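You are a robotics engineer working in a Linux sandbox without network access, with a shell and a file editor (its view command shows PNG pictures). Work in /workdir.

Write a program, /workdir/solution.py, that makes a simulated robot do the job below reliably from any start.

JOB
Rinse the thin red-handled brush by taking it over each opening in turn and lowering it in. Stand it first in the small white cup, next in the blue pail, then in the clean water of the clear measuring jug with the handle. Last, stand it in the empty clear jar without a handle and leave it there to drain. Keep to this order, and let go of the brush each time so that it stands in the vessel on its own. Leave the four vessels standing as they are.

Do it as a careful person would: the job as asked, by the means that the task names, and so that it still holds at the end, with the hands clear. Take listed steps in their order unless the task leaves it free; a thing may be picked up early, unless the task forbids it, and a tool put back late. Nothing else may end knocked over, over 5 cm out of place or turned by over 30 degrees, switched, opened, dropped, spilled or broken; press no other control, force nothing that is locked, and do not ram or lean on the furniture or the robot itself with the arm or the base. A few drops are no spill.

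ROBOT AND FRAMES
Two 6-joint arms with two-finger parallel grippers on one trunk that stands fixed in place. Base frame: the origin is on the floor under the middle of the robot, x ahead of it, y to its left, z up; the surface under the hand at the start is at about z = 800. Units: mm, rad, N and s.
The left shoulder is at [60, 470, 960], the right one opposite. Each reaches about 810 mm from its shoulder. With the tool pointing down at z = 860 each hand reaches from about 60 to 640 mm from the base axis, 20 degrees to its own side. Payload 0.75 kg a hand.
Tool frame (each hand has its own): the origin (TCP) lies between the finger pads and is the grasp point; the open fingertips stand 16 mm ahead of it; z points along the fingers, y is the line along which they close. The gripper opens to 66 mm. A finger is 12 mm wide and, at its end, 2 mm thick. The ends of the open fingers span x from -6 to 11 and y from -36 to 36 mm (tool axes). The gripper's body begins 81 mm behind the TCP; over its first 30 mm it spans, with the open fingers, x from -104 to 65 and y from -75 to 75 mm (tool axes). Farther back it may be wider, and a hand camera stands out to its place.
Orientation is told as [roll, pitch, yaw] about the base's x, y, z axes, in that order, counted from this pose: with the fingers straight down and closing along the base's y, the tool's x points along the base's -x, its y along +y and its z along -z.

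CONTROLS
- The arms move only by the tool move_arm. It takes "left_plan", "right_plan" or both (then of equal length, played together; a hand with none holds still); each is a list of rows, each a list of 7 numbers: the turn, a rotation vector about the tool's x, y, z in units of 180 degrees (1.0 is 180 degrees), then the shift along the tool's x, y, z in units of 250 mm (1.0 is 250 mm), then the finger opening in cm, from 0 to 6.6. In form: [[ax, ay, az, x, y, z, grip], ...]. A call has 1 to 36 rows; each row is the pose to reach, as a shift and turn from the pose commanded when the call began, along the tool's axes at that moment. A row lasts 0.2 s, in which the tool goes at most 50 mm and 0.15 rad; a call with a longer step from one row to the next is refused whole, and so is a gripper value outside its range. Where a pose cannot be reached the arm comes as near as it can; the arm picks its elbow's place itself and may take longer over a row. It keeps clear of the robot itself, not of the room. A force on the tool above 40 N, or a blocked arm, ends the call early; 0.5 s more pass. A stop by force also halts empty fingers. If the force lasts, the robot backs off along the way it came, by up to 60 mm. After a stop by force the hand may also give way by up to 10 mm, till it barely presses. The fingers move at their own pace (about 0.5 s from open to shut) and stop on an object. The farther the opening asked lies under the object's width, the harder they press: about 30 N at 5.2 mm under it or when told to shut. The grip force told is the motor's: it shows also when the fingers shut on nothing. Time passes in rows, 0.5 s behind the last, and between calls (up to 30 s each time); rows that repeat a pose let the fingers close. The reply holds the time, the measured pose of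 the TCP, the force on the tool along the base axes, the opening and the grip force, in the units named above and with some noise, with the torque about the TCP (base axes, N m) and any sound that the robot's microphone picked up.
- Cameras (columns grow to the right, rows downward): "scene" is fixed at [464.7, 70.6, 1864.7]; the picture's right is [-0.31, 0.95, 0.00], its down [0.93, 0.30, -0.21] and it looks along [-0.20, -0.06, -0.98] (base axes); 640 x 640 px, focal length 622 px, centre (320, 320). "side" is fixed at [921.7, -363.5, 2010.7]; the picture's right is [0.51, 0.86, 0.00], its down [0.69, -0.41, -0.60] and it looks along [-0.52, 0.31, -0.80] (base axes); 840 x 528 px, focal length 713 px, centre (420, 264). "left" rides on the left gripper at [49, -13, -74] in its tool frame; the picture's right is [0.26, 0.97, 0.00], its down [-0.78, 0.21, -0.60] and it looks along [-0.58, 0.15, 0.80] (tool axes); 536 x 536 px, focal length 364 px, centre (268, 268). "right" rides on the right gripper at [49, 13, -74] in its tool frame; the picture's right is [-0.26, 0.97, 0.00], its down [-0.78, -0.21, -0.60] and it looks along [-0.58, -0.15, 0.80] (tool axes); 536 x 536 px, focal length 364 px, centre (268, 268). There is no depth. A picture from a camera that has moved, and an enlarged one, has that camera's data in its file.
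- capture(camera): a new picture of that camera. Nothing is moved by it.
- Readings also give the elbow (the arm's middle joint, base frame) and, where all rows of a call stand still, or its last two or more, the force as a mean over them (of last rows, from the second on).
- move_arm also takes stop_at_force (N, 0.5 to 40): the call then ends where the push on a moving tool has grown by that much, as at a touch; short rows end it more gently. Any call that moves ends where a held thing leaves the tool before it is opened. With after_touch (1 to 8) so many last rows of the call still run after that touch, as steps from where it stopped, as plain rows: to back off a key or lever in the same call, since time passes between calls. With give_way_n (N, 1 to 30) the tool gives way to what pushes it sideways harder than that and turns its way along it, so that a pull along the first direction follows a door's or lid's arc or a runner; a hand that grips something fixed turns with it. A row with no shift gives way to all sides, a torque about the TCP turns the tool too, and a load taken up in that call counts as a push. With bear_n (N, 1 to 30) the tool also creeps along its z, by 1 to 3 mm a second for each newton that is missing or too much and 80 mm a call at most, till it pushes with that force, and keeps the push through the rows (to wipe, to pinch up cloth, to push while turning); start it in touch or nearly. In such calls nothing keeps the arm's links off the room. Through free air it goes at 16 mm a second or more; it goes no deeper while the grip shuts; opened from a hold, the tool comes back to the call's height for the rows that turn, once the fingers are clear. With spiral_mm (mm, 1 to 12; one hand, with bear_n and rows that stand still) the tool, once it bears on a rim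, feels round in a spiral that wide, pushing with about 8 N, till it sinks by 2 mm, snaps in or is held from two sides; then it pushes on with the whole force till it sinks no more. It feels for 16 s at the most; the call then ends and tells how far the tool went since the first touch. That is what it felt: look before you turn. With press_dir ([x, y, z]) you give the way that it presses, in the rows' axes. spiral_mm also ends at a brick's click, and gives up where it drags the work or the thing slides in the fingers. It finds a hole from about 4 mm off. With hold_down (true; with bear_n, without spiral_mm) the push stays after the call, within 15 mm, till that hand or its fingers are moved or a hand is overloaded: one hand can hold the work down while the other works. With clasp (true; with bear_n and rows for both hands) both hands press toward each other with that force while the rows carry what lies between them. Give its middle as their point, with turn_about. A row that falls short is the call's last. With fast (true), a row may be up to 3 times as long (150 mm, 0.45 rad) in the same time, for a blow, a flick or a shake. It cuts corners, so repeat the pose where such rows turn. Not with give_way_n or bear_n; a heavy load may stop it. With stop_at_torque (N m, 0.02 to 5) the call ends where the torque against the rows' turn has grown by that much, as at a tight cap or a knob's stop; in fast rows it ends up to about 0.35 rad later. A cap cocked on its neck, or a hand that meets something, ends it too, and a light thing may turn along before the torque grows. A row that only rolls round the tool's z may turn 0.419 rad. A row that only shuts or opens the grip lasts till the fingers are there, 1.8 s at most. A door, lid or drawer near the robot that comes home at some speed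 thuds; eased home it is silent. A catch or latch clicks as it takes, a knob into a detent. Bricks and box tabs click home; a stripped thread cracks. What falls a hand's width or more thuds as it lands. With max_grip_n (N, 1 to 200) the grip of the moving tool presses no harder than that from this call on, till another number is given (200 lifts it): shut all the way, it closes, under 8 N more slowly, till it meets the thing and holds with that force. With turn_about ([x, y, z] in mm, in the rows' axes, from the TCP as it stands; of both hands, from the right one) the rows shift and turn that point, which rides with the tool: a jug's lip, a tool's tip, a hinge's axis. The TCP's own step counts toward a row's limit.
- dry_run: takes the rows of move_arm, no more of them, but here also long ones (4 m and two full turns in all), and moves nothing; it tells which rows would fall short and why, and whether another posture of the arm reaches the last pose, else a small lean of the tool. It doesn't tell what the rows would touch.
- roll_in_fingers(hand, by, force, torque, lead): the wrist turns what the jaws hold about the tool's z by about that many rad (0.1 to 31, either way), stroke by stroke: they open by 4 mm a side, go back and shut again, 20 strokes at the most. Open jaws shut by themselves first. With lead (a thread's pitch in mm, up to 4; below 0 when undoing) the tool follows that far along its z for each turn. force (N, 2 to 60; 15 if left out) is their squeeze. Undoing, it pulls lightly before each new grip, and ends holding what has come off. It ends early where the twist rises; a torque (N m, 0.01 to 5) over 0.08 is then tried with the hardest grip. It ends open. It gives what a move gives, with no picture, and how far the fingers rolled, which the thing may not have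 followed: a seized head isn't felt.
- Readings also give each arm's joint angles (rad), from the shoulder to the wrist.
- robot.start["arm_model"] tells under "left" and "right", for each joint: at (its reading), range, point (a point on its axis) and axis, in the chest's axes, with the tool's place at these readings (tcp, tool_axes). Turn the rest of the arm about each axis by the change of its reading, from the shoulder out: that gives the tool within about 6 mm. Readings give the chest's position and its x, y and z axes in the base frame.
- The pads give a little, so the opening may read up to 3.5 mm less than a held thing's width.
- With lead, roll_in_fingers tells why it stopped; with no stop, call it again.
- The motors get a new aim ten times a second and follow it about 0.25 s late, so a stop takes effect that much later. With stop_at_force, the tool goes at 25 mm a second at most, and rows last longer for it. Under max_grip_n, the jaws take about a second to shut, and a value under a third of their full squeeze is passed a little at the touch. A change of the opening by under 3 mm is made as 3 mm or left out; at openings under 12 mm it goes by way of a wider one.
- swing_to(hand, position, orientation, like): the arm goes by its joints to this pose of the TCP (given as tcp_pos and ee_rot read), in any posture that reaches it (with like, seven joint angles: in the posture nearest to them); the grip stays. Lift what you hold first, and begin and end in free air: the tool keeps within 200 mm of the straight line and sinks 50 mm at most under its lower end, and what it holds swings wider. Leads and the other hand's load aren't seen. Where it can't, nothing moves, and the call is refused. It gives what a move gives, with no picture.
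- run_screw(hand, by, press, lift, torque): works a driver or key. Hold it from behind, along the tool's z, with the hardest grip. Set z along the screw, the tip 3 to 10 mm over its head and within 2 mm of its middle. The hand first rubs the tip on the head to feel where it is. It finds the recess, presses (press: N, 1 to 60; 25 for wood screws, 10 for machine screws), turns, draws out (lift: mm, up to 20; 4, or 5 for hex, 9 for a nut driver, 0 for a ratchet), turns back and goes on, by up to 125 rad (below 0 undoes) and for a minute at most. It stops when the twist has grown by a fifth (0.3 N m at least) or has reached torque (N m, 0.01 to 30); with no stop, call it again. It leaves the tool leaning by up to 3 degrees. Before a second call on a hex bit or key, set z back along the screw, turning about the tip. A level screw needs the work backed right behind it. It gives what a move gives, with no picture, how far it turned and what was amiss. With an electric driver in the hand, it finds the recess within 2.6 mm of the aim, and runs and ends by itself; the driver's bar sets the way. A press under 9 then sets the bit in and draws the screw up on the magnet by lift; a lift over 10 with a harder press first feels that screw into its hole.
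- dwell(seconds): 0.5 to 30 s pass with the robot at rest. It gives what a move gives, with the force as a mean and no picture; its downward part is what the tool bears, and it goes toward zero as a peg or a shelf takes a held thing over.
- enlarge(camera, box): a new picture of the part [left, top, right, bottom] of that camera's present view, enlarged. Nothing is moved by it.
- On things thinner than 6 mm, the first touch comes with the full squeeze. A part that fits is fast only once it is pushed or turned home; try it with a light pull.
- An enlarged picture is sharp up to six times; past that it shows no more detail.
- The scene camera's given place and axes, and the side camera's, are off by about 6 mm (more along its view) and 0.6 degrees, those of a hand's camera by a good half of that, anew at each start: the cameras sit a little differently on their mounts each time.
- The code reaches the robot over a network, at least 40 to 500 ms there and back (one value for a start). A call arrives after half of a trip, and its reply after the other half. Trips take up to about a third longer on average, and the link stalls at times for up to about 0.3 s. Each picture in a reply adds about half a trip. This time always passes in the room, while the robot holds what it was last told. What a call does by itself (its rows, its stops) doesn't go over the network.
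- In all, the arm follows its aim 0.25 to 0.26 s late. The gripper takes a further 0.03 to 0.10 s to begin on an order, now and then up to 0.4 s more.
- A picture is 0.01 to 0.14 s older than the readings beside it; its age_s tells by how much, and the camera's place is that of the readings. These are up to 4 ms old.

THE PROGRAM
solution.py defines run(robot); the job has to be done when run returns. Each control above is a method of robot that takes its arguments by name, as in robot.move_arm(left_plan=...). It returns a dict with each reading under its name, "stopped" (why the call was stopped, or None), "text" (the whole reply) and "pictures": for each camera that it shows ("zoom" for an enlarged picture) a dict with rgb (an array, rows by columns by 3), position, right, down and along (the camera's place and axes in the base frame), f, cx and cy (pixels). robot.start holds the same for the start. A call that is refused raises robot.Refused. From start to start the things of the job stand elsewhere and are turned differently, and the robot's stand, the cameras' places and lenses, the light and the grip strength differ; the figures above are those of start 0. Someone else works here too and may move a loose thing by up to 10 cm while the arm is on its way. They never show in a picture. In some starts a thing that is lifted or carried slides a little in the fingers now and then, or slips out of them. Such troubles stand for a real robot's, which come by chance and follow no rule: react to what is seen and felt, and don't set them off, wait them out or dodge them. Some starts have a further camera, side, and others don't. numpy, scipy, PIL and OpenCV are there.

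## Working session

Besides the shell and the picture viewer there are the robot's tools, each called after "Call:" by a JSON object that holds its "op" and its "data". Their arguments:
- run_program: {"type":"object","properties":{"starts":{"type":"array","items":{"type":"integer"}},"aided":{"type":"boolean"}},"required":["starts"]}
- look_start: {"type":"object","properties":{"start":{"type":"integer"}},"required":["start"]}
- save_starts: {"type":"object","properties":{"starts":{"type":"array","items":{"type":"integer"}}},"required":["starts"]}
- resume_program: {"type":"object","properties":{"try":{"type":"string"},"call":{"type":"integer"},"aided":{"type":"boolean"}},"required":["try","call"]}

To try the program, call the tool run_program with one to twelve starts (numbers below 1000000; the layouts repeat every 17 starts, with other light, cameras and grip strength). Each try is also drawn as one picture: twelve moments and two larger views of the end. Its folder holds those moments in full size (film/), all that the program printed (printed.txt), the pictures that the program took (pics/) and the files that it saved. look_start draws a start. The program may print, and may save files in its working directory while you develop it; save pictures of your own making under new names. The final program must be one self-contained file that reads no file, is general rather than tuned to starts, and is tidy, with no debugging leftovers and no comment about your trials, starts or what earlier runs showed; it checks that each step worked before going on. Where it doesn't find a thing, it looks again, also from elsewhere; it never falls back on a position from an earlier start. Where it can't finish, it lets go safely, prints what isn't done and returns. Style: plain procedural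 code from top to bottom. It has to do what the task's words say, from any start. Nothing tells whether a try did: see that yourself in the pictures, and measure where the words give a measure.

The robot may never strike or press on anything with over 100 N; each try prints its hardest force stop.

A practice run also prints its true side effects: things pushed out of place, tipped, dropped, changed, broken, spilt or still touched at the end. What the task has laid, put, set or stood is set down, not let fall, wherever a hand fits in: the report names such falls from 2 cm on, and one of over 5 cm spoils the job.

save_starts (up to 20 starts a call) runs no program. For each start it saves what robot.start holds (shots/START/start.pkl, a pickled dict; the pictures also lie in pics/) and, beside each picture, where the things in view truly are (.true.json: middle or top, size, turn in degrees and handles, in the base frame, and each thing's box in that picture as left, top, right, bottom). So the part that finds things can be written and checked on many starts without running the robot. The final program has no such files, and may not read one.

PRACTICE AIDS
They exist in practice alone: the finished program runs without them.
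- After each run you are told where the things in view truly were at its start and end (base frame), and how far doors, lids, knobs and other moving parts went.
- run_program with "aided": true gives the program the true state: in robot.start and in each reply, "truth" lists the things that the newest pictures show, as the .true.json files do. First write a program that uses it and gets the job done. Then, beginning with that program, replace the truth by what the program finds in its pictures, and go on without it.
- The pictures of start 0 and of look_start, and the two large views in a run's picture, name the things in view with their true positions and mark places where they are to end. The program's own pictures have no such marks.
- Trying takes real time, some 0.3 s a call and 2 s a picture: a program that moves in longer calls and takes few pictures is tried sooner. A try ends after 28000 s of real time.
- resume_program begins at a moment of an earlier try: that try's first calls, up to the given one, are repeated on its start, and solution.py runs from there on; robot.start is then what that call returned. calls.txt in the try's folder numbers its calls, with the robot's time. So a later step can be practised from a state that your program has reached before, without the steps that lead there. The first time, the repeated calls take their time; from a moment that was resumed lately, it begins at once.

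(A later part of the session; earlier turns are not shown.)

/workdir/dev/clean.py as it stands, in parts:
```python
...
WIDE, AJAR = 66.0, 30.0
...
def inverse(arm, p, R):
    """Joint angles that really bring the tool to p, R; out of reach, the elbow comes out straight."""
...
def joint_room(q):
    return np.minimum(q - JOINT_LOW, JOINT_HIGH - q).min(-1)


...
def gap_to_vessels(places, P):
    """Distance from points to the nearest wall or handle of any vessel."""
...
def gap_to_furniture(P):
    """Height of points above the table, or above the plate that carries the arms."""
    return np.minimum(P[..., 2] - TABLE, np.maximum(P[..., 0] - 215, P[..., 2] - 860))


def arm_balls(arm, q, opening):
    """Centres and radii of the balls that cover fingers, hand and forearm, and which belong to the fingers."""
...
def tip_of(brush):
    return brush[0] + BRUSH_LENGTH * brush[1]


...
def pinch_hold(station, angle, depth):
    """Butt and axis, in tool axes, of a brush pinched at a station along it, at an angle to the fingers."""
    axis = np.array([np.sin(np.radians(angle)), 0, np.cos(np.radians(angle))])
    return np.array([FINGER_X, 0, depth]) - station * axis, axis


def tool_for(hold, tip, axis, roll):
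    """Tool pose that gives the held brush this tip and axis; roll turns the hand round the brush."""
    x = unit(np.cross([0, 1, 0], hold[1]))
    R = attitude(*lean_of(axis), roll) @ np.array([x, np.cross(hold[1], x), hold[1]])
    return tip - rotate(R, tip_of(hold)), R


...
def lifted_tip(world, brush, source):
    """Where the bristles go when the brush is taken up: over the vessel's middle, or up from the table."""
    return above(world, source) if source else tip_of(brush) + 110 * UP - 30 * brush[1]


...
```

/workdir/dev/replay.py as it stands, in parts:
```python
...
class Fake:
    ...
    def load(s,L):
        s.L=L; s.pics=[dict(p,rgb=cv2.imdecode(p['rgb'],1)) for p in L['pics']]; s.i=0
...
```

Call:
{"op": "run_program", "data": {"starts": [4000,4001,4002,4003,4004,4005,4006,4007], "aided": true}}

```text
start 4000: the program ran to its end; ended at 618 s after 317 calls; force stops 0; side effects: none; picture: runs/012_start4000/film.png
truly, at the start (base frame, mm): red round brush middle [350.0, -170.0, 805.0], turned 90.0 degrees; mixing cup middle [486.0, -231.0, 836.0], turned -20.0 degrees; water pail middle [468.0, 0.0, 856.0], turned 90.0 degrees; measuring jug middle [460.0, 312.0, 872.0], turned 53.0 degrees; clear water jar middle [330.0, 120.0, 885.0], turned 90.0 degrees; pail's wire loop middle [372.0, -5.0, 898.0], turned to -0.0 degrees (shut 0.0, open 85.0)
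truly, at the end (base frame, mm): red round brush middle [328.0, 127.0, 899.0], turned -64.0 degrees; mixing cup middle [484.0, -231.0, 836.0], turned -18.0 degrees; water pail middle [467.0, 0.0, 856.0], turned 90.0 degrees; measuring jug middle [461.0, 314.0, 872.0], turned 52.0 degrees; clear water jar middle [330.0, 120.0, 885.0], turned 90.0 degrees; hair dryer middle [641.0, -670.0, 835.0], turned 0.0 degrees; hair dryer cord middle [434.0, -725.0, 807.0]
truly, parts that move: pail's wire loop turns from 0 (shut) to 85 (open) degrees: -0 at the start, -0 to -0 on the way, -0 at the end; dryer switch slides from 0 (shut) to 13 (open) mm: 0 at the start, 0 to 0 on the way, 0 at the end
Done: the brush has stood in the cup, the pail and the jug, and is left in the jar.

start 4001: the program ran to its end; ended at 233 s after 123 calls; force stops 0; side effects: none; picture: runs/012_start4001/film.png
truly, at the start (base frame, mm): red round brush middle [400.0, -170.0, 805.0], turned 90.0 degrees; mixing cup middle [573.0, -299.0, 836.0], turned 108.0 degrees; water pail middle [518.0, 0.0, 856.0], turned 90.0 degrees; measuring jug middle [530.0, 215.0, 872.0], turned 90.0 degrees; clear water jar middle [387.0, 196.0, 885.0], turned -75.0 degrees; pail's wire loop middle [422.0, -5.0, 898.0], turned to -0.0 degrees (shut 0.0, open 85.0)
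truly, at the end (base frame, mm): red round brush middle [652.0, -403.0, 805.0], turned 144.0 degrees; mixing cup middle [575.0, -299.0, 836.0], turned 105.0 degrees; water pail middle [518.0, 0.0, 856.0], turned 90.0 degrees; measuring jug middle [530.0, 215.0, 872.0], turned 90.0 degrees; clear water jar middle [387.0, 196.0, 885.0], turned -75.0 degrees; hair dryer cord middle [484.0, -725.0, 807.0]; dryer switch middle [653.0, -679.0, 855.0], slid to 0.0 (shut 0.0, open 13.0); hair dryer middle [691.0, -670.0, 835.0], turned 0.0 degrees
truly, parts that move: pail's wire loop turns from 0 (shut) to 85 (open) degrees: -0 at the start, -0 to -0 on the way, -0 at the end; dryer switch slides from 0 (shut) to 13 (open) mm: 0 at the start, 0 to 0 on the way, 0 at the end
Not done: the brush has not been stood in the pail, jug, jar

start 4002: the program ran to its end; ended at 448 s after 266 calls; force stops 0; side effects: none; picture: runs/012_start4002/film.png
truly, at the start (base frame, mm): red round brush middle [350.0, -170.0, 805.0], turned 90.0 degrees; mixing cup middle [414.0, -176.0, 836.0], turned 87.0 degrees; water pail middle [468.0, 0.0, 856.0], turned 90.0 degrees; measuring jug middle [425.0, 319.0, 872.0], turned -77.0 degrees; clear water jar middle [330.0, 120.0, 885.0], turned 90.0 degrees; pail's wire loop middle [372.0, -5.0, 898.0], turned to -0.0 degrees (shut 0.0, open 85.0)
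truly, at the end (base frame, mm): red round brush middle [330.0, 130.0, 900.0], turned -90.0 degrees; mixing cup middle [414.0, -176.0, 836.0], turned 87.0 degrees; water pail middle [468.0, 0.0, 856.0], turned 90.0 degrees; measuring jug middle [425.0, 319.0, 872.0], turned -77.0 degrees; clear water jar middle [330.0, 120.0, 885.0], turned 90.0 degrees; hair dryer middle [641.0, -670.0, 835.0], turned 0.0 degrees; hair dryer cord middle [435.0, -725.0, 807.0]
truly, parts that move: pail's wire loop turns from 0 (shut) to 85 (open) degrees: -0 at the start, -0 to -0 on the way, -0 at the end; dryer switch slides from 0 (shut) to 13 (open) mm: 0 at the start, 0 to 0 on the way, 0 at the end
Done: the brush has stood in the cup, the pail and the jug, and is left in the jar.

start 4003: the program ran to its end; ended at 740 s after 448 calls; force stops 0; side effects: none; picture: runs/012_start4003/film.png
truly, at the start (base frame, mm): red round brush middle [350.0, -170.0, 805.0], turned 90.0 degrees; mixing cup middle [442.0, -247.0, 836.0], turned -141.0 degrees; water pail middle [468.0, 0.0, 856.0], turned 90.0 degrees; measuring jug middle [430.0, 281.0, 872.0], turned 170.0 degrees; clear water jar middle [330.0, 120.0, 885.0], turned 90.0 degrees; pail's wire loop middle [372.0, -5.0, 898.0], turned to -0.0 degrees (shut 0.0, open 85.0)
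truly, at the end (base frame, mm): red round brush middle [329.0, -163.0, 805.0], turned -90.0 degrees; mixing cup middle [440.0, -248.0, 836.0], turned -140.0 degrees; water pail middle [468.0, 0.0, 856.0], turned 90.0 degrees; measuring jug middle [430.0, 281.0, 872.0], turned 170.0 degrees; clear water jar middle [330.0, 120.0, 885.0], turned 90.0 degrees; dryer switch middle [603.0, -679.0, 855.0], slid to 0.0 (shut 0.0, open 13.0); hair dryer middle [641.0, -670.0, 835.0], turned 0.0 degrees; hair dryer cord middle [434.0, -725.0, 807.0]
truly, parts that move: pail's wire loop turns from 0 (shut) to 85 (open) degrees: -0 at the start, -0 to -0 on the way, -0 at the end; dryer switch slides from 0 (shut) to 13 (open) mm: 0 at the start, 0 to 0 on the way, 0 at the end
Not done: the brush has not been stood in the jug, jar

start 4004: the program ran to its end; ended at 356 s after 219 calls; force stops 0; side effects: none; picture: runs/012_start4004/film.png
truly, at the start (base frame, mm): red round brush middle [350.0, -120.0, 805.0], turned 90.0 degrees; mixing cup middle [425.0, -185.0, 836.0], turned -128.0 degrees; water pail middle [468.0, 50.0, 856.0], turned 90.0 degrees; measuring jug middle [410.0, 337.0, 872.0], turned 146.0 degrees; clear water jar middle [314.0, 171.0, 885.0], turned 173.0 degrees; pail's wire loop middle [372.0, 45.0, 898.0], turned to -0.0 degrees (shut 0.0, open 85.0)
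truly, at the end (base frame, mm): red round brush middle [305.0, 168.0, 900.0], turned 19.0 degrees; mixing cup middle [424.0, -185.0, 836.0], turned -128.0 degrees; water pail middle [466.0, 48.0, 856.0], turned 91.0 degrees; measuring jug middle [410.0, 337.0, 872.0], turned 146.0 degrees; clear water jar middle [314.0, 171.0, 885.0], turned 173.0 degrees; dryer switch middle [603.0, -629.0, 855.0], slid to 0.0 (shut 0.0, open 13.0); hair dryer cord middle [434.0, -675.0, 807.0]; hair dryer middle [641.0, -620.0, 835.0], turned 0.0 degrees; hair dryer plug middle [320.0, -848.0, 930.0], turned 180.0 degrees
truly, parts that move: pail's wire loop turns from 0 (shut) to 85 (open) degrees: -0 at the start, -0 to -0 on the way, -0 at the end; dryer switch slides from 0 (shut) to 13 (open) mm: 0 at the start, 0 to 0 on the way, 0 at the end
Done: the brush has stood in the cup, the pail and the jug, and is left in the jar.

start 4005: the program ran to its end; ended at 448 s after 274 calls; force stops 0; side effects: none; picture: runs/012_start4005/film.png
truly, at the start (base frame, mm): red round brush middle [350.0, -270.0, 805.0], turned 90.0 degrees; mixing cup middle [438.0, -338.0, 836.0], turned -173.0 degrees; water pail middle [468.0, -100.0, 856.0], turned 90.0 degrees; measuring jug middle [483.0, 213.0, 872.0], turned 78.0 degrees; clear water jar middle [336.0, 130.0, 885.0], turned -3.0 degrees; pail's wire loop middle [372.0, -105.0, 898.0], turned to -0.0 degrees (shut 0.0, open 85.0)
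truly, at the end (base frame, mm): red round brush middle [324.0, 135.0, 900.0], turned 7.0 degrees; mixing cup middle [436.0, -338.0, 836.0], turned -171.0 degrees; water pail middle [468.0, -99.0, 856.0], turned 88.0 degrees; measuring jug middle [482.0, 213.0, 872.0], turned 77.0 degrees; clear water jar middle [336.0, 130.0, 885.0], turned -3.0 degrees
truly, parts that move: pail's wire loop turns from 0 (shut) to 85 (open) degrees: -0 at the start, -0 to -0 on the way, -0 at the end; dryer switch slides from 0 (shut) to 13 (open) mm: 0 at the start, 0 to 0 on the way, 0 at the end
Done: the brush has stood in the cup, the pail and the jug, and is left in the jar.

start 4006: the program ran to its end; ended at 359 s after 217 calls; force stops 0; side effects: none; picture: runs/012_start4006/film.png
truly, at the start (base frame, mm): red round brush middle [300.0, -120.0, 805.0], turned 90.0 degrees; mixing cup middle [478.0, -215.0, 836.0], turned 33.0 degrees; water pail middle [418.0, 50.0, 856.0], turned 90.0 degrees; measuring jug middle [430.0, 265.0, 872.0], turned 90.0 degrees; clear water jar middle [270.0, 232.0, 885.0], turned -148.0 degrees; pail's wire loop middle [322.0, 45.0, 898.0], turned to -0.0 degrees (shut 0.0, open 85.0); hair dryer cord middle [384.0, -675.0, 807.0]; dryer switch middle [553.0, -629.0, 855.0], slid to 0.0 (shut 0.0, open 13.0); hair dryer middle [591.0, -620.0, 835.0], turned 0.0 degrees
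truly, at the end (base frame, mm): red round brush middle [271.0, 220.0, 900.0], turned 77.0 degrees; mixing cup middle [477.0, -214.0, 836.0], turned 35.0 degrees; water pail middle [418.0, 50.0, 856.0], turned 90.0 degrees; measuring jug middle [430.0, 265.0, 872.0], turned 90.0 degrees; clear water jar middle [270.0, 232.0, 885.0], turned -148.0 degrees; dryer switch middle [553.0, -629.0, 855.0], slid to 0.0 (shut 0.0, open 13.0); hair dryer middle [591.0, -620.0, 835.0], turned 0.0 degrees; hair dryer cord middle [384.0, -675.0, 807.0]; hair dryer plug middle [270.0, -848.0, 930.0], turned 180.0 degrees
truly, parts that move: pail's wire loop turns from 0 (shut) to 85 (open) degrees: -0 at the start, -0 to -0 on the way, -0 at the end; dryer switch slides from 0 (shut) to 13 (open) mm: 0 at the start, 0 to 0 on the way, 0 at the end
Done: the brush has stood in the cup, the pail and the jug, and is left in the jar.

start 4007: the program ran to its end; ended at 557 s after 312 calls; force stops 0; side effects: none; picture: runs/012_start4007/film.png
truly, at the start (base frame, mm): red round brush middle [400.0, -170.0, 805.0], turned 90.0 degrees; mixing cup middle [485.0, -244.0, 836.0], turned 126.0 degrees; water pail middle [518.0, 0.0, 856.0], turned 90.0 degrees; measuring jug middle [518.0, 254.0, 872.0], turned -175.0 degrees; clear water jar middle [380.0, 120.0, 885.0], turned 90.0 degrees; pail's wire loop middle [422.0, -5.0, 898.0], turned to -0.0 degrees (shut 0.0, open 85.0)
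truly, at the end (base frame, mm): red round brush middle [379.0, 112.0, 899.0], turned 92.0 degrees; mixing cup middle [485.0, -244.0, 836.0], turned 126.0 degrees; water pail middle [516.0, 2.0, 856.0], turned 90.0 degrees; measuring jug middle [518.0, 254.0, 872.0], turned -175.0 degrees; clear water jar middle [380.0, 120.0, 885.0], turned 90.0 degrees; hair dryer cord middle [484.0, -725.0, 807.0]; hair dryer middle [691.0, -670.0, 835.0], turned 0.0 degrees
truly, parts that move: pail's wire loop turns from 0 (shut) to 85 (open) degrees: -0 at the start, -0 to -0 on the way, -0 at the end; dryer switch slides from 0 (shut) to 13 (open) mm: 0 at the start, 0 to 0 on the way, 0 at the end
Done: the brush has stood in the cup, the pail and the jug, and is left in the jar.
```

```bash
cd /workdir; python dev/brief.py runs/012_start400{0,1,2,3} | cut -c1-270
```

```text
##### runs/012_start4000
 0 0.0 HARNESS [5, 23] []
 8 13.4 survey True t8.0
 8 13.4 plan_pick cup: right station 92 angle 68 roll 180 t1.3
 32 70.5 feel_down ends [2.1 1.9 2.5] 
 39 78.1 plan_stance cup: [315. 6. 195.] 
 50 97.8 HARNESS DROP at held move 5 tcp [504.5, -259.4, 923.8]
 51 106.4 STOPPED move_arm harness drop | clock: 106.4 left_tcp_pos: [394.8, 293.9, 1164.7] left_ee_rot: [0.044, -0.581, -1.581] l
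 51 106.4 slide_to False err [-0.6 -1. 8.5] 0.5 deg F [-2. -4. 3.] 
 53 110.3 slide_to True err [0.5 0.5 -8.1] 1.2 deg F [4. 2. -8.] 
 53 110.3 transfer =========== cup False t19.1
 61 125.0 LOOK 8 False brush [50, 46, 27] others [23, 122] strain 4 vis [975 928 895] seen cup,pail,jug,jar | tip [479.2 -217.9 802.5] lean 36 in cup ERR butt [1.3 1.2 -1.6] tip [-0.4 1. -0.9] truetip [-15.3 15.8 3.4]
 61 125.0 survey True t1.5
 61 125.0 plan_pick cup: right station 55 angle 55 roll 180 t1.6
 83 173.7 slide_to True err [-2.3 -1.1 -8.4] 1.5 deg F [10. 5. -4.] 
 88 178.5 plan_stance cup: [315. 6. 180.] 
111 216.8 transfer =========== cup True t23.4
111 216.8 plan_pick pail: right station 55 angle 55 roll 180 
135 259.9 plan_stance pail: [180. 18. 150.] 
159 307.5 transfer =========== pail True t23.1
159 307.5 plan_pick jug: left station 75 angle -55 roll 30 t1.7
188 370.7 plan_stance jug: [240. 6. 0.] 
211 414.7 transfer =========== jug True t27.3
211 414.7 plan_pick jar: left station 20 angle 55 roll 180 t1.4
240 474.7 plan_stance jar: [195. 32. 210.] 
240 474.7 HARNESS DROP at held move 23 tcp [279.8, 102.9, 1204.8]
241 484.8 STOPPED move_arm harness drop | clock: 484.8 left_tcp_pos: [279.8, 102.9, 1204.8] left_ee_rot: [0.227, -0.758, -2.519] l
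241 484.8 travel left False q [-0.7 0.2 1. -0.8 1.8 1.5] err [-2.5 1. 3.9] margin 8 
245 486.2 LOOK 37 False brush [25, 30, 0] others [-92, 22, 43, 22] strain 11 vis [709 828 0] seen pail,jug,jar | tip [322.1 121.3 803.4] lean 10 in jar ERR butt [-2.8 1.5 -1.7] tip [1.7 -1.1 -0.9] truetip [-16.3 5.1 4.3]
247 494.3 slide_to True err [2.8 -2.8 -5.4] 0.8 deg F [-21. 12. -20.] 
247 494.3 transfer =========== jar False t17.3
254 503.7 survey True t2.3
254 503.7 plan_pick jar: left station 20 angle 15 roll 345 t2.0
282 557.5 LOOK 42 True brush [24, 43, 35] others [102] strain 3 vis [341 584 414] seen cup,pail,jug,jar held [-1.4 0.1 -12.8] 15 tipshift [2.3 -0.1 -0.9] w 6.2 | tip [338.3 122.7 1010.6] lean 9 in None ERR butt [-6.8 4.6 -1.3] tip [1.4 -4. 0.1] truetip [-0.2 9.8 210.5]
282 557.5 plan_stance jar: [120. 18. 0.] 
306 601.8 transfer =========== jar True t25.2
313 615.6 survey True t2.4
##### runs/012_start4001
 0 0.0 HARNESS [7, 20] []
 8 13.1 survey True t6.6
 8 13.1 plan_pick cup: right station 92 angle -68 roll 0 t1.8
 33 67.8 feel_down ends [-0.8 -0.7 -0. ] 
 40 75.4 plan_stance cup: [285. 6. 30.] 
 64 117.5 transfer =========== cup True t22.5
 64 117.5 plan_pick pail: right station 55 angle 35 roll 210 t1.1
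 87 167.8 HARNESS DROP at held move 7 tcp [597.1, -390.1, 1039.2]
 88 174.2 STOPPED move_arm harness drop | clock: 174.2 left_tcp_pos: [401.3, 475.7, 1155.4] left_ee_rot: [0.033, -0.515, -1.639] l
 92 175.6 LOOK 13 False brush [49, 41, 30] others [-85, 102, 70] strain 6 vis [235 0 482] seen cup,pail,jug,jar | tip [564.2 -336.4 804.8] lean 90 in None ERR butt [-0.8 -0. -0.4] tip [-1.1 -0.5 -0.2] truetip [-7.9 -42.3 5. ]
 94 184.1 slide_to True err [3.5 -1.7 -7.5] 0.9 deg F [6. 2. -4.] 
 94 184.1 transfer =========== pail False t12.4
101 193.5 survey True t1.7
101 193.5 plan_pick pail: None 
101 193.5 plan_pick None: None 
101 193.5 plan_pick None: None 
101 193.5 transfer =========== pail False t2.7
105 201.1 survey True t1.2
105 201.1 plan_pick pail: None 
105 201.1 plan_pick None: None 
105 201.1 plan_pick None: None 
105 201.1 transfer =========== pail False t3.1
109 208.4 survey True t1.5
109 208.4 plan_pick pail: None 
109 208.4 plan_pick None: None 
109 208.4 plan_pick None: None 
109 208.4 transfer =========== pail False t2.5
113 215.6 survey True t1.4
113 215.6 plan_pick pail: None 
113 215.6 plan_pick None: None 
113 215.6 plan_pick None: None 
113 215.6 transfer =========== pail False t3.1
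117 223.4 survey True t1.4
117 223.4 plan_pick pail: None 
117 223.4 plan_pick None: None 
117 223.4 plan_pick None: None 
117 223.4 transfer =========== pail False t2.4
121 230.3 survey True t1.2
##### runs/012_start4002
 0 0.0 HARNESS [21, 37] []
 8 12.4 survey True t7.2
 8 12.4 plan_pick cup: right station 65 angle -55 roll 0 
 31 58.5 feel_down ends [-0.6 -0. 1.6] 
 38 65.5 plan_stance cup: [135. 6. 330.] 
 62 102.8 transfer =========== cup True t21.0
 62 102.8 plan_pick pail: left station 35 angle -15 roll 195 t2.0
 92 156.2 plan_stance pail: [90. 18. 0.] 
104 178.1 LOOK 15 True brush [14, 39, 29] others [82] strain 4 vis [498 823 169] seen cup,pail,jug,jar held [12.5 -0.3 -26.7] -15 tipshift [-2.2 -0.4 -0.6] w 7.2 | tip [471.5 -54.4 828.5] lean 48 in None ERR butt [1. 0.7 -4.4] tip [0.7 -6.4 3. ] truetip [-1. -47. 25.6]
116 194.4 transfer =========== pail True t19.4
116 194.4 plan_pick jug: left station 75 angle 35 roll 180 
121 202.7 LOOK 18 True brush [21, 33, 36] others [24, 86] strain 5 vis [570 908 219] seen cup,pail,jug,jar | tip [470.9 -76.7 803. ] lean 54 in None ERR butt [1.1 -4.1 -4.2] tip [-0.4 -7.6 0.5] truetip [-0.4 -67.8 2.5]
128 215.7 LOOK 19 True brush [24, 32, 35] others [86, 82] strain 4 vis [481 815 185] seen cup,pail,jug,jar | tip [469.7 -77.8 806.3] lean 54 in None ERR butt [1.1 -3.4 -2.7] tip [-1.5 -8.2 3.8] truetip [-0.4 -67.8 2.5]
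133 222.1 LOOK 20 True brush [18, 29, 38] others [79, 77] strain 2 vis [471 775 68] seen cup,pail,jug,jar | tip [470. -78.9 810.1] lean 56 in None ERR butt [0.9 -1.7 -3. ] tip [-1.4 -9.5 7.7] truetip [-0.4 -67.8 2.5]
141 235.1 LOOK 21 True brush [20, 35, 35] others [80] strain 5 vis [554 848 239] seen cup,pail,jug,jar held [-40.4 -1.2 -53.7] 34 tipshift [-2.3 1. 2. ] w 8.4 | tip [472.6 -50.9 930.4] lean 54 in None ERR butt [0.5 -2.5 -2.8] tip [0.4 -7.2 3.4] truetip [0.1 -42.4 127. ]
141 235.1 plan_stance jug: [120. 6. 180.] 
164 272.7 transfer =========== jug True t23.2
164 272.7 plan_pick jar: left station 10 angle 15 roll 180 t1.3
187 311.5 plan_stance jar: [120. 18. 30.] 
194 327.2 HARNESS DROP at held move 21 tcp [309.7, 151.4, 1065.0]
195 333.8 STOPPED move_arm harness drop | clock: 333.8 left_tcp_pos: [309.7, 151.4, 1065.0] left_ee_rot: [-0.145, -0.546, -0.501] 
195 333.8 slide_to False err [-3.1 6. 40.6] 0.0 deg F [1. -4. 6.] 
197 337.8 slide_to True err [1.1 -0.6 -6.2] 1.0 deg F [3. -2. -8.] 
197 337.8 transfer =========== jar False t15.7
205 348.4 LOOK 31 False brush [32, 26, 20] others [-86, -6] strain 5 vis [981 950 845] seen cup,pail,jug,jar | tip [330.9 118.2 802.6] lean 15 in jar ERR butt [-1. 3.7 -4.3] tip [2.3 -8.9 -1.4] truetip [-4.2 6.8 4. ]
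205 348.4 survey True t2.3
205 348.4 plan_pick jar: left station 20 angle 15 roll 105 t1.8
232 395.3 plan_stance jar: [90. 32. 120.] 
256 432.4 transfer =========== jar True t22.5
264 446.8 survey True t2.2
##### runs/012_start4003
 0 0.0 HARNESS [5, 14] []
 8 12.1 survey True t7.7
 8 12.1 plan_pick cup: right station 114 angle 80 roll 180 t1.1
 32 60.5 feel_down ends [0.7 0.6 1.4] 
 39 67.1 plan_stance cup: [330. 6. 180.] 
 62 99.2 transfer =========== cup True t23.7
 62 99.2 plan_pick pail: right station 55 angle 55 roll 180 
 82 131.4 HARNESS DROP at held move 5 tcp [507.4, -287.5, 984.2]
 83 136.2 STOPPED move_arm harness drop | clock: 136.2 left_tcp_pos: [393.9, 478.5, 1159.8] left_ee_rot: [0.005, -0.52, -1.615] le
 83 136.2 slide_to False err [-12.8 5.6 -57.1] 0.3 deg F [-5. -2. -2.] 
 87 137.3 LOOK 13 False brush [0, 22, 44] others [-55, 51, 67, -52] strain 5 vis [212 0 531] seen cup,pail,jar | tip [432.6 -242.4 803.2] lean 36 in cup ERR butt [0.7 -1. -0.4] tip [-1.4 -3.3 -0.2] truetip [-16.9 13.5 3.4]
 89 143.9 slide_to True err [0.6 1.3 10.9] 1.2 deg F [-2. -2. -9.] 
 89 143.9 transfer =========== pail False t12.4
 96 152.3 survey True t1.2
 96 152.3 plan_pick pail: right station 55 angle 55 roll 180 
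122 192.0 plan_stance pail: [165. 18. 150.] 
146 227.5 transfer =========== pail True t19.0
146 227.5 plan_pick jug: left station 75 angle -55 roll 30 
175 275.1 plan_stance jug: [240. 6. 0.] 
175 275.1 HARNESS DROP at held move 14 tcp [388.0, 99.2, 1090.4]
176 282.0 STOPPED move_arm harness drop | clock: 282.0 left_tcp_pos: [388.0, 99.2, 1090.4] left_ee_rot: [-0.351, 0.199, 0.295] lef
176 282.0 travel left False q [-0.4 0.3 1.1 -0.4 1.8 -1.5] err [-24.8 -123.9 -8.1] margin 10 
180 283.1 LOOK 27 False brush [36, 23, 36] others [-89, 69] strain 4 vis [615 796 447] seen cup,pail,jug,jar | tip [435.6 95.4 804.8] lean 90 in None ERR butt [1.8 0.6 -0.4] tip [0.9 1.3 -0.2] truetip [95.9 -21.8 5. ]
182 290.0 transfer =========== jug False t15.2
188 297.5 survey True t1.9
188 297.5 plan_pick jug: None 
188 297.5 plan_pick None: right station 42 angle -68 roll 0 
195 316.2 travel right True q [1.1 0.4 1.8 -0.1 0.6 0.2] err [-1.2 -0.5 -1.2] margin -4 
211 339.3 feel_down ends [-0.4 1.5 2.1] 
218 346.2 plan_lay_down [339.6 -273.7 820.3] 
228 368.5 feel_down ends [-0.7 2.2 0.8] 
230 371.8 transfer =========== jug False t14.4
236 377.9 LOOK 33 False brush [47, 45, 3] others [-76, 63] strain 4 vis [962 913 943] seen cup,pail,jug,jar | tip [335. -107.5 804.6] lean 90 in None ERR butt [0.6 -1.1 -0.4] tip [0.6 -1.1 -0.4] truetip [-144.8 -104. 5. ]
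236 377.9 survey True t1.9
236 377.9 plan_pick jug: None 
236 377.9 plan_pick None: right station 114 angle -80 roll 0 
262 421.5 feel_down ends [1.7 1.6 -0.4] 
269 428.0 plan_lay_down [337.7 -183.5 820.5] 
279 453.2 feel_down ends [1.4 1. 2.3] 
281 456.5 transfer =========== jug False t16.0
285 469.3 travel right True q [-0.4 0. 1.3 0.6 2. -1.8] err [0.2 -1.4 3.1] margin -14 
289 470.4 LOOK 38 False brush [50, 40, 0] others [-30, 58] strain 5 vis [962 917 938] seen cup,pail,jug,jar MOVED jug [-0.7 -2.6] | tip [343.3 -271.7 804.7] lean 90 in None ERR butt [0. -1.5 -0.3] tip [-1.4 -1.5 -0.3] truetip [-105. -19. 5.]
289 470.4 survey True t2.2
289 470.4 plan_pick jug: None 
289 470.4 plan_pick None: right station 114 angle -80 roll 0 
315 515.3 feel_down ends [-1. -0.4 -1.4] 
322 523.0 plan_lay_down [337.4 -182.9 819.2] 
331 542.5 feel_down ends [0.6 1.9 0.2] 
333 546.7 transfer =========== jug False t12.9
337 559.5 travel right True q [-0.4 0. 1.3 0.6 2. -1.8] err [0.5 -3. -2.3] margin -3 
341 560.6 LOOK 43 False brush [49, 40, 0] others [-1, 57] strain 5 vis [962 911 938] seen cup,pail,jug,jar MOVED jug [-0.2 -3. ] | tip [339.3 -275.7 804.7] lean 90 in None ERR butt [-1.2 -1.9 -0.3] tip [0.8 -1.9 -0.3] truetip [-111. -22. 5.]
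341 560.6 survey True t2.1
341 560.6 plan_pick jug: None 
341 560.6 plan_pick None: right station 114 angle -80 roll 0 
367 605.6 feel_down ends [-1.5 -1.2 -0.5] 
374 612.3 plan_lay_down [337.5 -184. 819.9] 
383 631.4 feel_down ends [-0.4 -0.9 0.3] 
385 635.3 transfer =========== jug False t13.0
389 648.0 travel right True q [-0.4 0. 1.3 0.6 2. -1.8] err [0.6 -3.7 2.8] margin -10 
393 649.1 LOOK 48 False brush [48, 38, 0] others [-3, 56] strain 6 vis [962 914 938] seen cup,pail,jug,jar MOVED jug [-0.6 -2.7] | tip [338.2 -278.5 804.7] lean 90 in None ERR butt [-0.8 -1.5 -0.3] tip [0.9 -1.5 -0.3] truetip [-112. -25. 5.]
393 649.1 survey True t2.1
393 649.1 plan_pick jug: None 
393 649.1 plan_pick None: right station 114 angle -80 roll 0 
419 694.8 feel_down ends [-0.7 -1.2 -0.5] 
426 702.2 plan_lay_down [337.8 -183. 820.5] 
435 722.7 feel_down ends [0.4 -0.2 2.5] 
437 726.0 transfer =========== jug False t14.2
440 737.3 travel right True q [-0.4 0. 1.3 0.6 2. -1.8] err [2.6 -1.4 2. ] margin -13 
444 738.5 LOOK 53 False brush [48, 39, 0] others [2, 55] strain 6 vis [962 915 938] seen cup,pail,jug,jar MOVED jug [-0.3 -2.8] | tip [339.2 -274.2 804.7] lean 90 in None ERR butt [-0.7 -2.3 -0.3] tip [0.8 -2.3 -0.3] truetip [-111. -20. 5.]
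444 738.5 survey True t1.7
```

```bash
cd /workdir; python dev/brief.py runs/012_start400{4,5,6,7} | cut -c1-270
```

```text
##### runs/012_start4004
 0 0.0 HARNESS [21, 37] []
 8 12.0 survey True t7.8
 8 12.0 plan_pick cup: right station 114 angle 80 roll 180 t1.1
 33 61.6 feel_down ends [1.6 0.1 -2.3] 
 40 68.1 plan_stance cup: [330. 6. 180.] 
 63 100.6 transfer =========== cup True t23.6
 63 100.6 plan_pick pail: right station 55 angle -55 roll 0 
 88 140.5 plan_stance pail: [180. 32. 300.] 
112 178.9 transfer =========== pail True t21.0
112 178.9 plan_pick jug: left station 75 angle -55 roll 15 
139 222.5 plan_stance jug: [225. 6. 0.] 
162 260.2 transfer =========== jug True t24.2
162 260.2 plan_pick jar: left station 10 angle 35 roll 195 t1.9
188 304.2 plan_stance jar: [195. 18. 210.] 
212 342.5 transfer =========== jar True t25.8
219 355.1 survey True t2.2
##### runs/012_start4005
 0 0.0 HARNESS [20, 36] []
 8 11.6 survey True t8.4
 8 11.6 plan_pick cup: right station 114 angle 80 roll 180 t1.1
 33 62.9 feel_down ends [-0.4 1.1 -1.5] 
 40 69.9 plan_stance cup: [315. 6. 180.] 
 51 86.5 LOOK 7 True brush [31, 16, 30] others [77] strain 2 vis [132 30 343] seen cup,pail held [-111. 0.2 -7.7] 80 tipshift [-1.5 0. 1.2] w 8.6 | tip [436.1 -345.1 829.1] lean 26 in None ERR butt [-2.2 7.6 3.5] tip [-1.4 2. 1.2] truetip [-4.6 0.8 27.8]
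 63 103.6 transfer =========== cup True t24.1
 63 103.6 plan_pick pail: right station 55 angle -55 roll 0 t1.2
 91 147.8 plan_stance pail: [150. 18. 330.] 
115 190.1 slide_to True err [-1.2 -2. -5.3] 1.0 deg F [8. 8. -4.] 
120 193.9 transfer =========== pail True t25.3
120 193.9 plan_pick jug: left station 10 angle -15 roll 0 
142 233.1 slide_to True err [-0.7 0.7 -6.8] 1.0 deg F [0. -2. -9.] 
147 238.9 plan_stance jug: [180. 6. 0.] 
170 275.3 transfer =========== jug True t22.9
170 275.3 plan_pick jar: left station 20 angle 55 roll 225 t1.7
198 321.6 plan_stance jar: [210. 32. 210.] 
204 333.7 HARNESS DROP at held move 20 tcp [314.9, 112.5, 1045.3]
205 341.6 STOPPED move_arm harness drop | clock: 341.6 left_tcp_pos: [314.9, 112.5, 1045.3] left_ee_rot: [0.148, -0.675, -2.159] l
205 341.6 slide_to False err [-5.4 -3.6 32.3] 0.3 deg F [-6. 5. -4.] 
207 345.3 slide_to True err [1.8 0.2 -10.8] 1.3 deg F [0. -2. -8.] 
207 345.3 transfer =========== jar False t15.5
214 353.5 LOOK 32 False brush [42, 32, 38] others [-66, 110] strain 2 vis [981 940 933] seen cup,pail,jug,jar | tip [352.3 126.6 802.6] lean 18 in jar ERR butt [-2.6 1. -2.6] tip [2.8 2. -0.8] truetip [10.8 1.3 3.5]
214 353.5 survey True t2.3
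214 353.5 plan_pick jar: left station 20 angle 15 roll 270 t1.8
241 396.8 plan_stance jar: [195. 32. 270.] 
265 433.9 transfer =========== jar True t24.2
272 446.2 LOOK 41 True brush [46, 26, 32] others [103, 93] strain 3 vis [981 942 933] seen cup,pail,jug,jar MOVED cup [-0.7 5.2] | tip [367.2 133.9 802.8] lean 23 in jar ERR butt [-3.2 1.4 -2.1] tip [2.9 0.8 0.4] truetip [26.3 9.7 2.4]
272 446.2 survey True t2.4
##### runs/012_start4006
 0 0.0 HARNESS [21, 29] []
 8 12.2 survey True t7.7
 8 12.2 plan_pick cup: right station 94 angle -80 roll 0 t1.3
 27 52.7 slide_to True err [0.3 5.1 2.1] 1.0 deg F [-5. -7. 4.] 
 30 57.5 feel_down ends [-0.4 1.2 3.3] 
 37 65.0 plan_stance cup: [300. 6. 15.] 
 61 101.0 transfer =========== cup True t24.6
 61 101.0 plan_pick pail: right station 55 angle 35 roll 195 t1.1
 86 142.6 plan_stance pail: [180. 32. 135.] 
110 181.7 transfer =========== pail True t20.8
110 181.7 plan_pick jug: left station 55 angle 55 roll 180 t1.1
136 226.0 plan_stance jug: [240. 18. 180.] 
159 262.0 transfer =========== jug True t21.5
159 262.0 plan_pick jar: left station 10 angle 55 roll 195 t1.8
186 307.1 plan_stance jar: [255. 18. 180.] 
210 346.2 transfer =========== jar True t27.3
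217 357.3 survey True t2.7
##### runs/012_start4007
 0 0.0 HARNESS [10, 23] []
 8 12.5 survey True t7.1
 8 12.5 plan_pick cup: right station 114 angle 80 roll 180 t1.0
 32 63.9 slide_to True err [0.9 -0.4 5.2] 0.2 deg F [-4. -6. 17.] 
 33 65.5 feel_down ends [0.5 -0.7 -0.8] 
 40 73.8 plan_stance cup: [300. 6. 195.] 
 63 111.8 transfer =========== cup True t23.8
 63 111.8 plan_pick pail: right station 55 angle 35 roll 180 t1.1
 91 158.9 plan_stance pail: [180. 32. 135.] 
 98 177.3 HARNESS DROP at held move 10 tcp [435.7, 0.7, 1007.6]
 99 183.1 STOPPED move_arm harness drop | clock: 183.1 left_tcp_pos: [409.8, 476.2, 1164.8] left_ee_rot: [0.037, -0.565, -1.604] l
 99 183.1 slide_to False err [-20.6 1.1 54.8] 0.2 deg F [4. 4. 6.] 
101 186.7 slide_to True err [0.3 2.7 -7. ] 0.4 deg F [14. 18. 6.] 
101 186.7 transfer =========== pail False t12.4
107 194.2 LOOK 15 False brush [34, 24, 19] others [-98, 71] strain 7 vis [950 883 948] seen cup,pail,jug,jar | tip [574.3 -42.6 803. ] lean 53 in pail ERR butt [2.6 -2. -2.9] tip [3.2 -3.9 -1. ] truetip [61.2 -30.8 4. ]
107 194.2 survey True t1.2
107 194.2 plan_pick pail: left station 10 angle -35 roll 0 
132 236.2 plan_stance pail: [105. 6. 345.] 
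155 275.4 transfer =========== pail True t20.5
155 275.4 plan_pick jug: left station 55 angle 35 roll 180 
184 330.7 plan_stance jug: [135. 32. 135.] 
207 372.3 transfer =========== jug True t29.2
207 372.3 plan_pick jar: left station 20 angle -15 roll 60 t1.3
235 422.3 plan_stance jar: [90. 18. 180.] 
241 437.3 HARNESS DROP at held move 23 tcp [376.9, 173.1, 1107.9]
242 443.2 STOPPED move_arm harness drop | clock: 443.2 left_tcp_pos: [376.9, 173.1, 1107.9] left_ee_rot: [-0.04, 0.64, 1.533] left
242 443.2 slide_to False err [-0.3 16.5 94.6] 0.3 deg F [3. -2. -0.] 
244 446.8 transfer =========== jar False t14.0
252 458.7 LOOK 37 False brush [40, 12, 18] others [-34, 29] strain 3 vis [947 872 943] seen cup,pail,jug,jar | tip [373.5 126.6 802.4] lean 17 in jar ERR butt [1.1 0.5 0.9] tip [-0.1 -6.5 -1.2] truetip [3.3 18.6 3.6]
252 458.7 survey True t2.0
252 458.7 plan_pick jar: left station 10 angle 55 roll 195 t1.2
257 466.5 LOOK 38 True brush [43, 11, 15] others [65, 67] strain 2 vis [948 901 943] seen cup,pail,jug,jar | tip [374.2 127.7 802.2] lean 17 in jar ERR butt [1. -0.4 0.4] tip [0.6 -6.2 -1.4] truetip [3.3 18.6 3.6]
277 502.0 plan_stance jar: [270. 18. 210.] 
301 542.7 transfer =========== jar True t24.1
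308 555.2 survey True t1.9
```

```bash
cd /workdir; python - <<'E'
import cv2,numpy as np
a=cv2.imread('runs/012_start4001/look14.jpg'); b=cv2.imread('runs/012_start4003/look28.jpg'); c=cv2.imread('runs/012_start4002/look19.jpg')
cv2.imwrite('dev/a.png',np.vstack([a,b,c]))
E
cat > dev/t5.py <<'E'
exec(open('/workdir/dev/lib.py').read())
for f in ('runs/012_start4001/look15.pkl','runs/012_start4003/look29.pkl'):
    w=pickle.load(open(f,'rb'))['world']; b=w['brush']; print(f,b[0],tip_of(b),w['places'])
    for arm in w['arms'].values():
        for st in (20,45,70,95,115,135,160):
            row=[]
            for an in (-80,-68,-55,-45,45,55,68,80):
                hold=pinch_hold(st,an,15); roll=np.array([0,np.pi])
                p,R=tool_for(hold,tip_of(b),np.tile(b[1],(2,1)),roll); k=R[:,2,2].argmin(); p,R=p[k],R[k]
                q=inverse(arm,np.stack([p,p-65*R[:,2],p+lifted_tip(w,b,None)-tip_of(b)]),R)
                P,rad,fin=arm_balls(arm,q,AJAR); g=gap_to_vessels(w['places'],P)-rad
                g=np.where(fin,3*g,np.minimum(g,gap_to_furniture(P)-rad)).min()
                row.append('%5.2f,%5.2f,%5.2f/%3.0f'%(*joint_room(q),g))
            if arm['name']=='right' or '4003' in f: print(arm['name'],st,' '.join(row))
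E
timeout 200 python dev/t5.py
```

```text
runs/012_start4001/look15.pkl [ 736.73 -459.22  804.79] [ 565.84 -337.16  804.74] {'pail': array([519.11,   7.41]), 'jug': array([530.19, 209.07]), 'cup': array([ 573.14, -294.73]), 'jar': array([385.8 , 204.66])}
right 20 -0.35,-0.35,-0.35/ 64 -0.35,-0.35,-0.35/ 49 -0.35,-0.35,-0.35/ 32 -0.35,-0.35,-0.35/ 19 -0.35,-0.35,-0.35/ -3 -0.35,-0.35,-0.35/ 17 -0.35,-0.35,-0.35/ 45 -0.35,-0.35,-0.35/ 70
right 45 -0.35,-0.35,-0.35/ 56 -0.35,-0.35,-0.35/ 51 -0.35,-0.35,-0.35/ 32 -0.35,-0.35,-0.35/ 19 -0.35,-0.35,-0.35/ -3 -0.35,-0.35,-0.35/ 18 -0.35,-0.35,-0.35/ 46 -0.35,-0.35,-0.35/ 68
right 70 -0.35,-0.35,-0.35/ 48 -0.35,-0.35,-0.35/ 52 -0.35,-0.35,-0.35/ 33 -0.35,-0.35,-0.35/ 19 -0.35,-0.35,-0.35/ -3 -0.35,-0.35,-0.35/ 18 -0.35,-0.35,-0.35/ 47 -0.35,-0.35,-0.35/ 56
right 95 -0.35,-0.35,-0.35/ 42 -0.35,-0.35,-0.35/ 53 -0.35,-0.35,-0.35/ 33 -0.35,-0.35,-0.35/ 19 -0.35,-0.35,-0.35/ -3 -0.35,-0.35,-0.35/ 19 -0.35,-0.35,-0.35/ 48 -0.35,-0.35,-0.35/ 45
right 115 -0.35,-0.35,-0.35/ 39 -0.35,-0.35,-0.35/ 54 -0.35,-0.35,-0.35/ 34 -0.35,-0.35,-0.35/ 19 -0.35,-0.35,-0.35/ -3 -0.35,-0.35,-0.35/ 19 -0.35,-0.35,-0.35/ 46 -0.35,-0.35,-0.35/ 36
right 135 -0.35,-0.35,-0.35/ 37 -0.35,-0.35,-0.35/ 50 -0.35,-0.35,-0.35/ 34 -0.35,-0.35,-0.35/ 19 -0.35,-0.35,-0.35/ -3 -0.35,-0.35,-0.35/ 20 -0.35,-0.35,-0.35/ 38 -0.35,-0.35,-0.35/ 29
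right 160  0.08,-0.35,-0.35/ 37 -0.35,-0.35,-0.35/ 45 -0.35,-0.35,-0.35/ 35 -0.35,-0.35,-0.35/ 19 -0.35,-0.35,-0.35/ -3 -0.35,-0.35,-0.35/ 20 -0.35,-0.35,-0.35/ 30  0.02,-0.35,-0.35/ 21
runs/012_start4003/look29.pkl [299.62 -63.41 804.43] [436.33  95.99 804.65] {'pail': array([479.5,  -3.2]), 'cup': array([ 450.32, -251.81]), 'jug': array([452.58, 275.54]), 'jar': array([338.77, 116.04])}
right 20  0.59, 0.73, 0.83/  7  0.26, 0.39, 0.53/ 17 -0.06, 0.03, 0.20/  8  0.05, 0.02,-0.00/ -1  0.07, 0.04,-0.01/-38 -0.07, 0.01, 0.19/-33  0.06, 0.04, 0.02/ -8 -0.06,-0.06,-0.05/  5
right 45  0.53, 0.66, 0.77/  1  0.31, 0.43, 0.57/ 18 -0.03, 0.05, 0.23/ 11  0.01,-0.01,-0.00/ -1  0.02, 0.00,-0.01/-21 -0.04, 0.04, 0.19/-17  0.02, 0.02,-0.00/ -8 -0.07,-0.07,-0.06/ -9
right 70  0.45, 0.58, 0.69/-13  0.37, 0.47, 0.60/ -4  0.01, 0.08, 0.26/ 15 -0.04,-0.04, 0.01/  6 -0.02,-0.03,-0.00/-18 -0.00, 0.07, 0.14/ -1 -0.01,-0.01,-0.02/ -5 -0.08,-0.08,-0.08/-12
right 95  0.37, 0.49, 0.60/-25  0.43, 0.52, 0.65/-18  0.06, 0.12, 0.29/ -9 -0.07,-0.06, 0.03/  8 -0.06,-0.06, 0.02/-18  0.04, 0.10, 0.10/ -5 -0.03,-0.03,-0.04/-20 -0.10,-0.09,-0.09/-25
right 115  0.29, 0.41, 0.52/-38  0.43, 0.57, 0.67/-18  0.10, 0.15, 0.32/-28 -0.09,-0.07, 0.05/ -9 -0.09,-0.07, 0.04/ -9  0.09, 0.14, 0.07/-22 -0.05,-0.05,-0.06/-21 -0.10,-0.10,-0.10/-38
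right 135  0.20, 0.32, 0.37/-33  0.36, 0.53, 0.60/-45  0.15, 0.19, 0.36/-28 -0.09,-0.07, 0.08/-16 -0.09,-0.08, 0.06/-12  0.11, 0.12, 0.04/-25 -0.07,-0.06,-0.07/-45 -0.11,-0.11,-0.10/-33
right 160 -0.03,-0.00, 0.11/-44  0.27, 0.44, 0.51/-31  0.22, 0.25, 0.41/-40 -0.05,-0.05, 0.12/-40 -0.07,-0.06, 0.10/-40  0.05, 0.07, 0.00/-40 -0.08,-0.08,-0.08/-31 -0.12,-0.12,-0.11/-44
left 20  0.01,-0.35,-0.35/  7 -0.35,-0.35,-0.35/ 14 -0.35,-0.35,-0.35/  0 -0.35,-0.35,-0.35/ -6 -0.35,-0.35,-0.35/-48 -0.35,-0.35,-0.35/-40 -0.35,-0.35,-0.35/ -9 -0.04,-0.35,-0.35/  5
left 45  0.13,-0.05,-0.35/  1 -0.12,-0.35,-0.35/ 18 -0.35,-0.35,-0.35/ 11 -0.35,-0.35,-0.35/ -1 -0.35,-0.35,-0.35/-29 -0.35,-0.35,-0.35/-22 -0.20,-0.35,-0.35/ -8  0.11,-0.11,-0.35/ -9
left 70  0.19, 0.12,-0.35/-13  0.08,-0.35,-0.35/ -4 -0.35,-0.35,-0.35/ 15 -0.35,-0.35,-0.35/  2 -0.35,-0.35,-0.35/-21 -0.35,-0.35,-0.35/ -2  0.05,-0.35,-0.35/ -5  0.18, 0.09,-0.35/-12
left 95  0.24, 0.24,-0.02/-25  0.14,-0.02,-0.35/-18 -0.01,-0.35,-0.35/ -9 -0.35,-0.35,-0.35/  7 -0.35,-0.35,-0.35/-20 -0.03,-0.35,-0.35/ -5  0.13,-0.06,-0.35/-20  0.22, 0.22,-0.06/-25
left 115  0.27, 0.31, 0.10/-38  0.19, 0.12,-0.12/-18  0.06,-0.35,-0.35/-28 -0.07,-0.35,-0.35/ -9 -0.10,-0.35,-0.35/-11  0.04,-0.35,-0.35/-22  0.17, 0.09,-0.18/-21  0.26, 0.29, 0.08/-38
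left 135  0.29, 0.35, 0.19/-33  0.22, 0.22, 0.04/-45  0.11,-0.04,-0.23/-28  0.01,-0.35,-0.35/-16 -0.01,-0.35,-0.35/-12  0.10,-0.08,-0.35/-25  0.21, 0.20, 0.02/-45  0.28, 0.34, 0.17/-33
left 160  0.32, 0.38, 0.28/-44  0.26, 0.29, 0.18/-31  0.16, 0.14, 0.04/-40  0.07,-0.08,-0.09/-40  0.06,-0.12,-0.12/-40  0.15, 0.12, 0.02/-40  0.25, 0.28, 0.16/-31  0.31, 0.37, 0.26/-44
```

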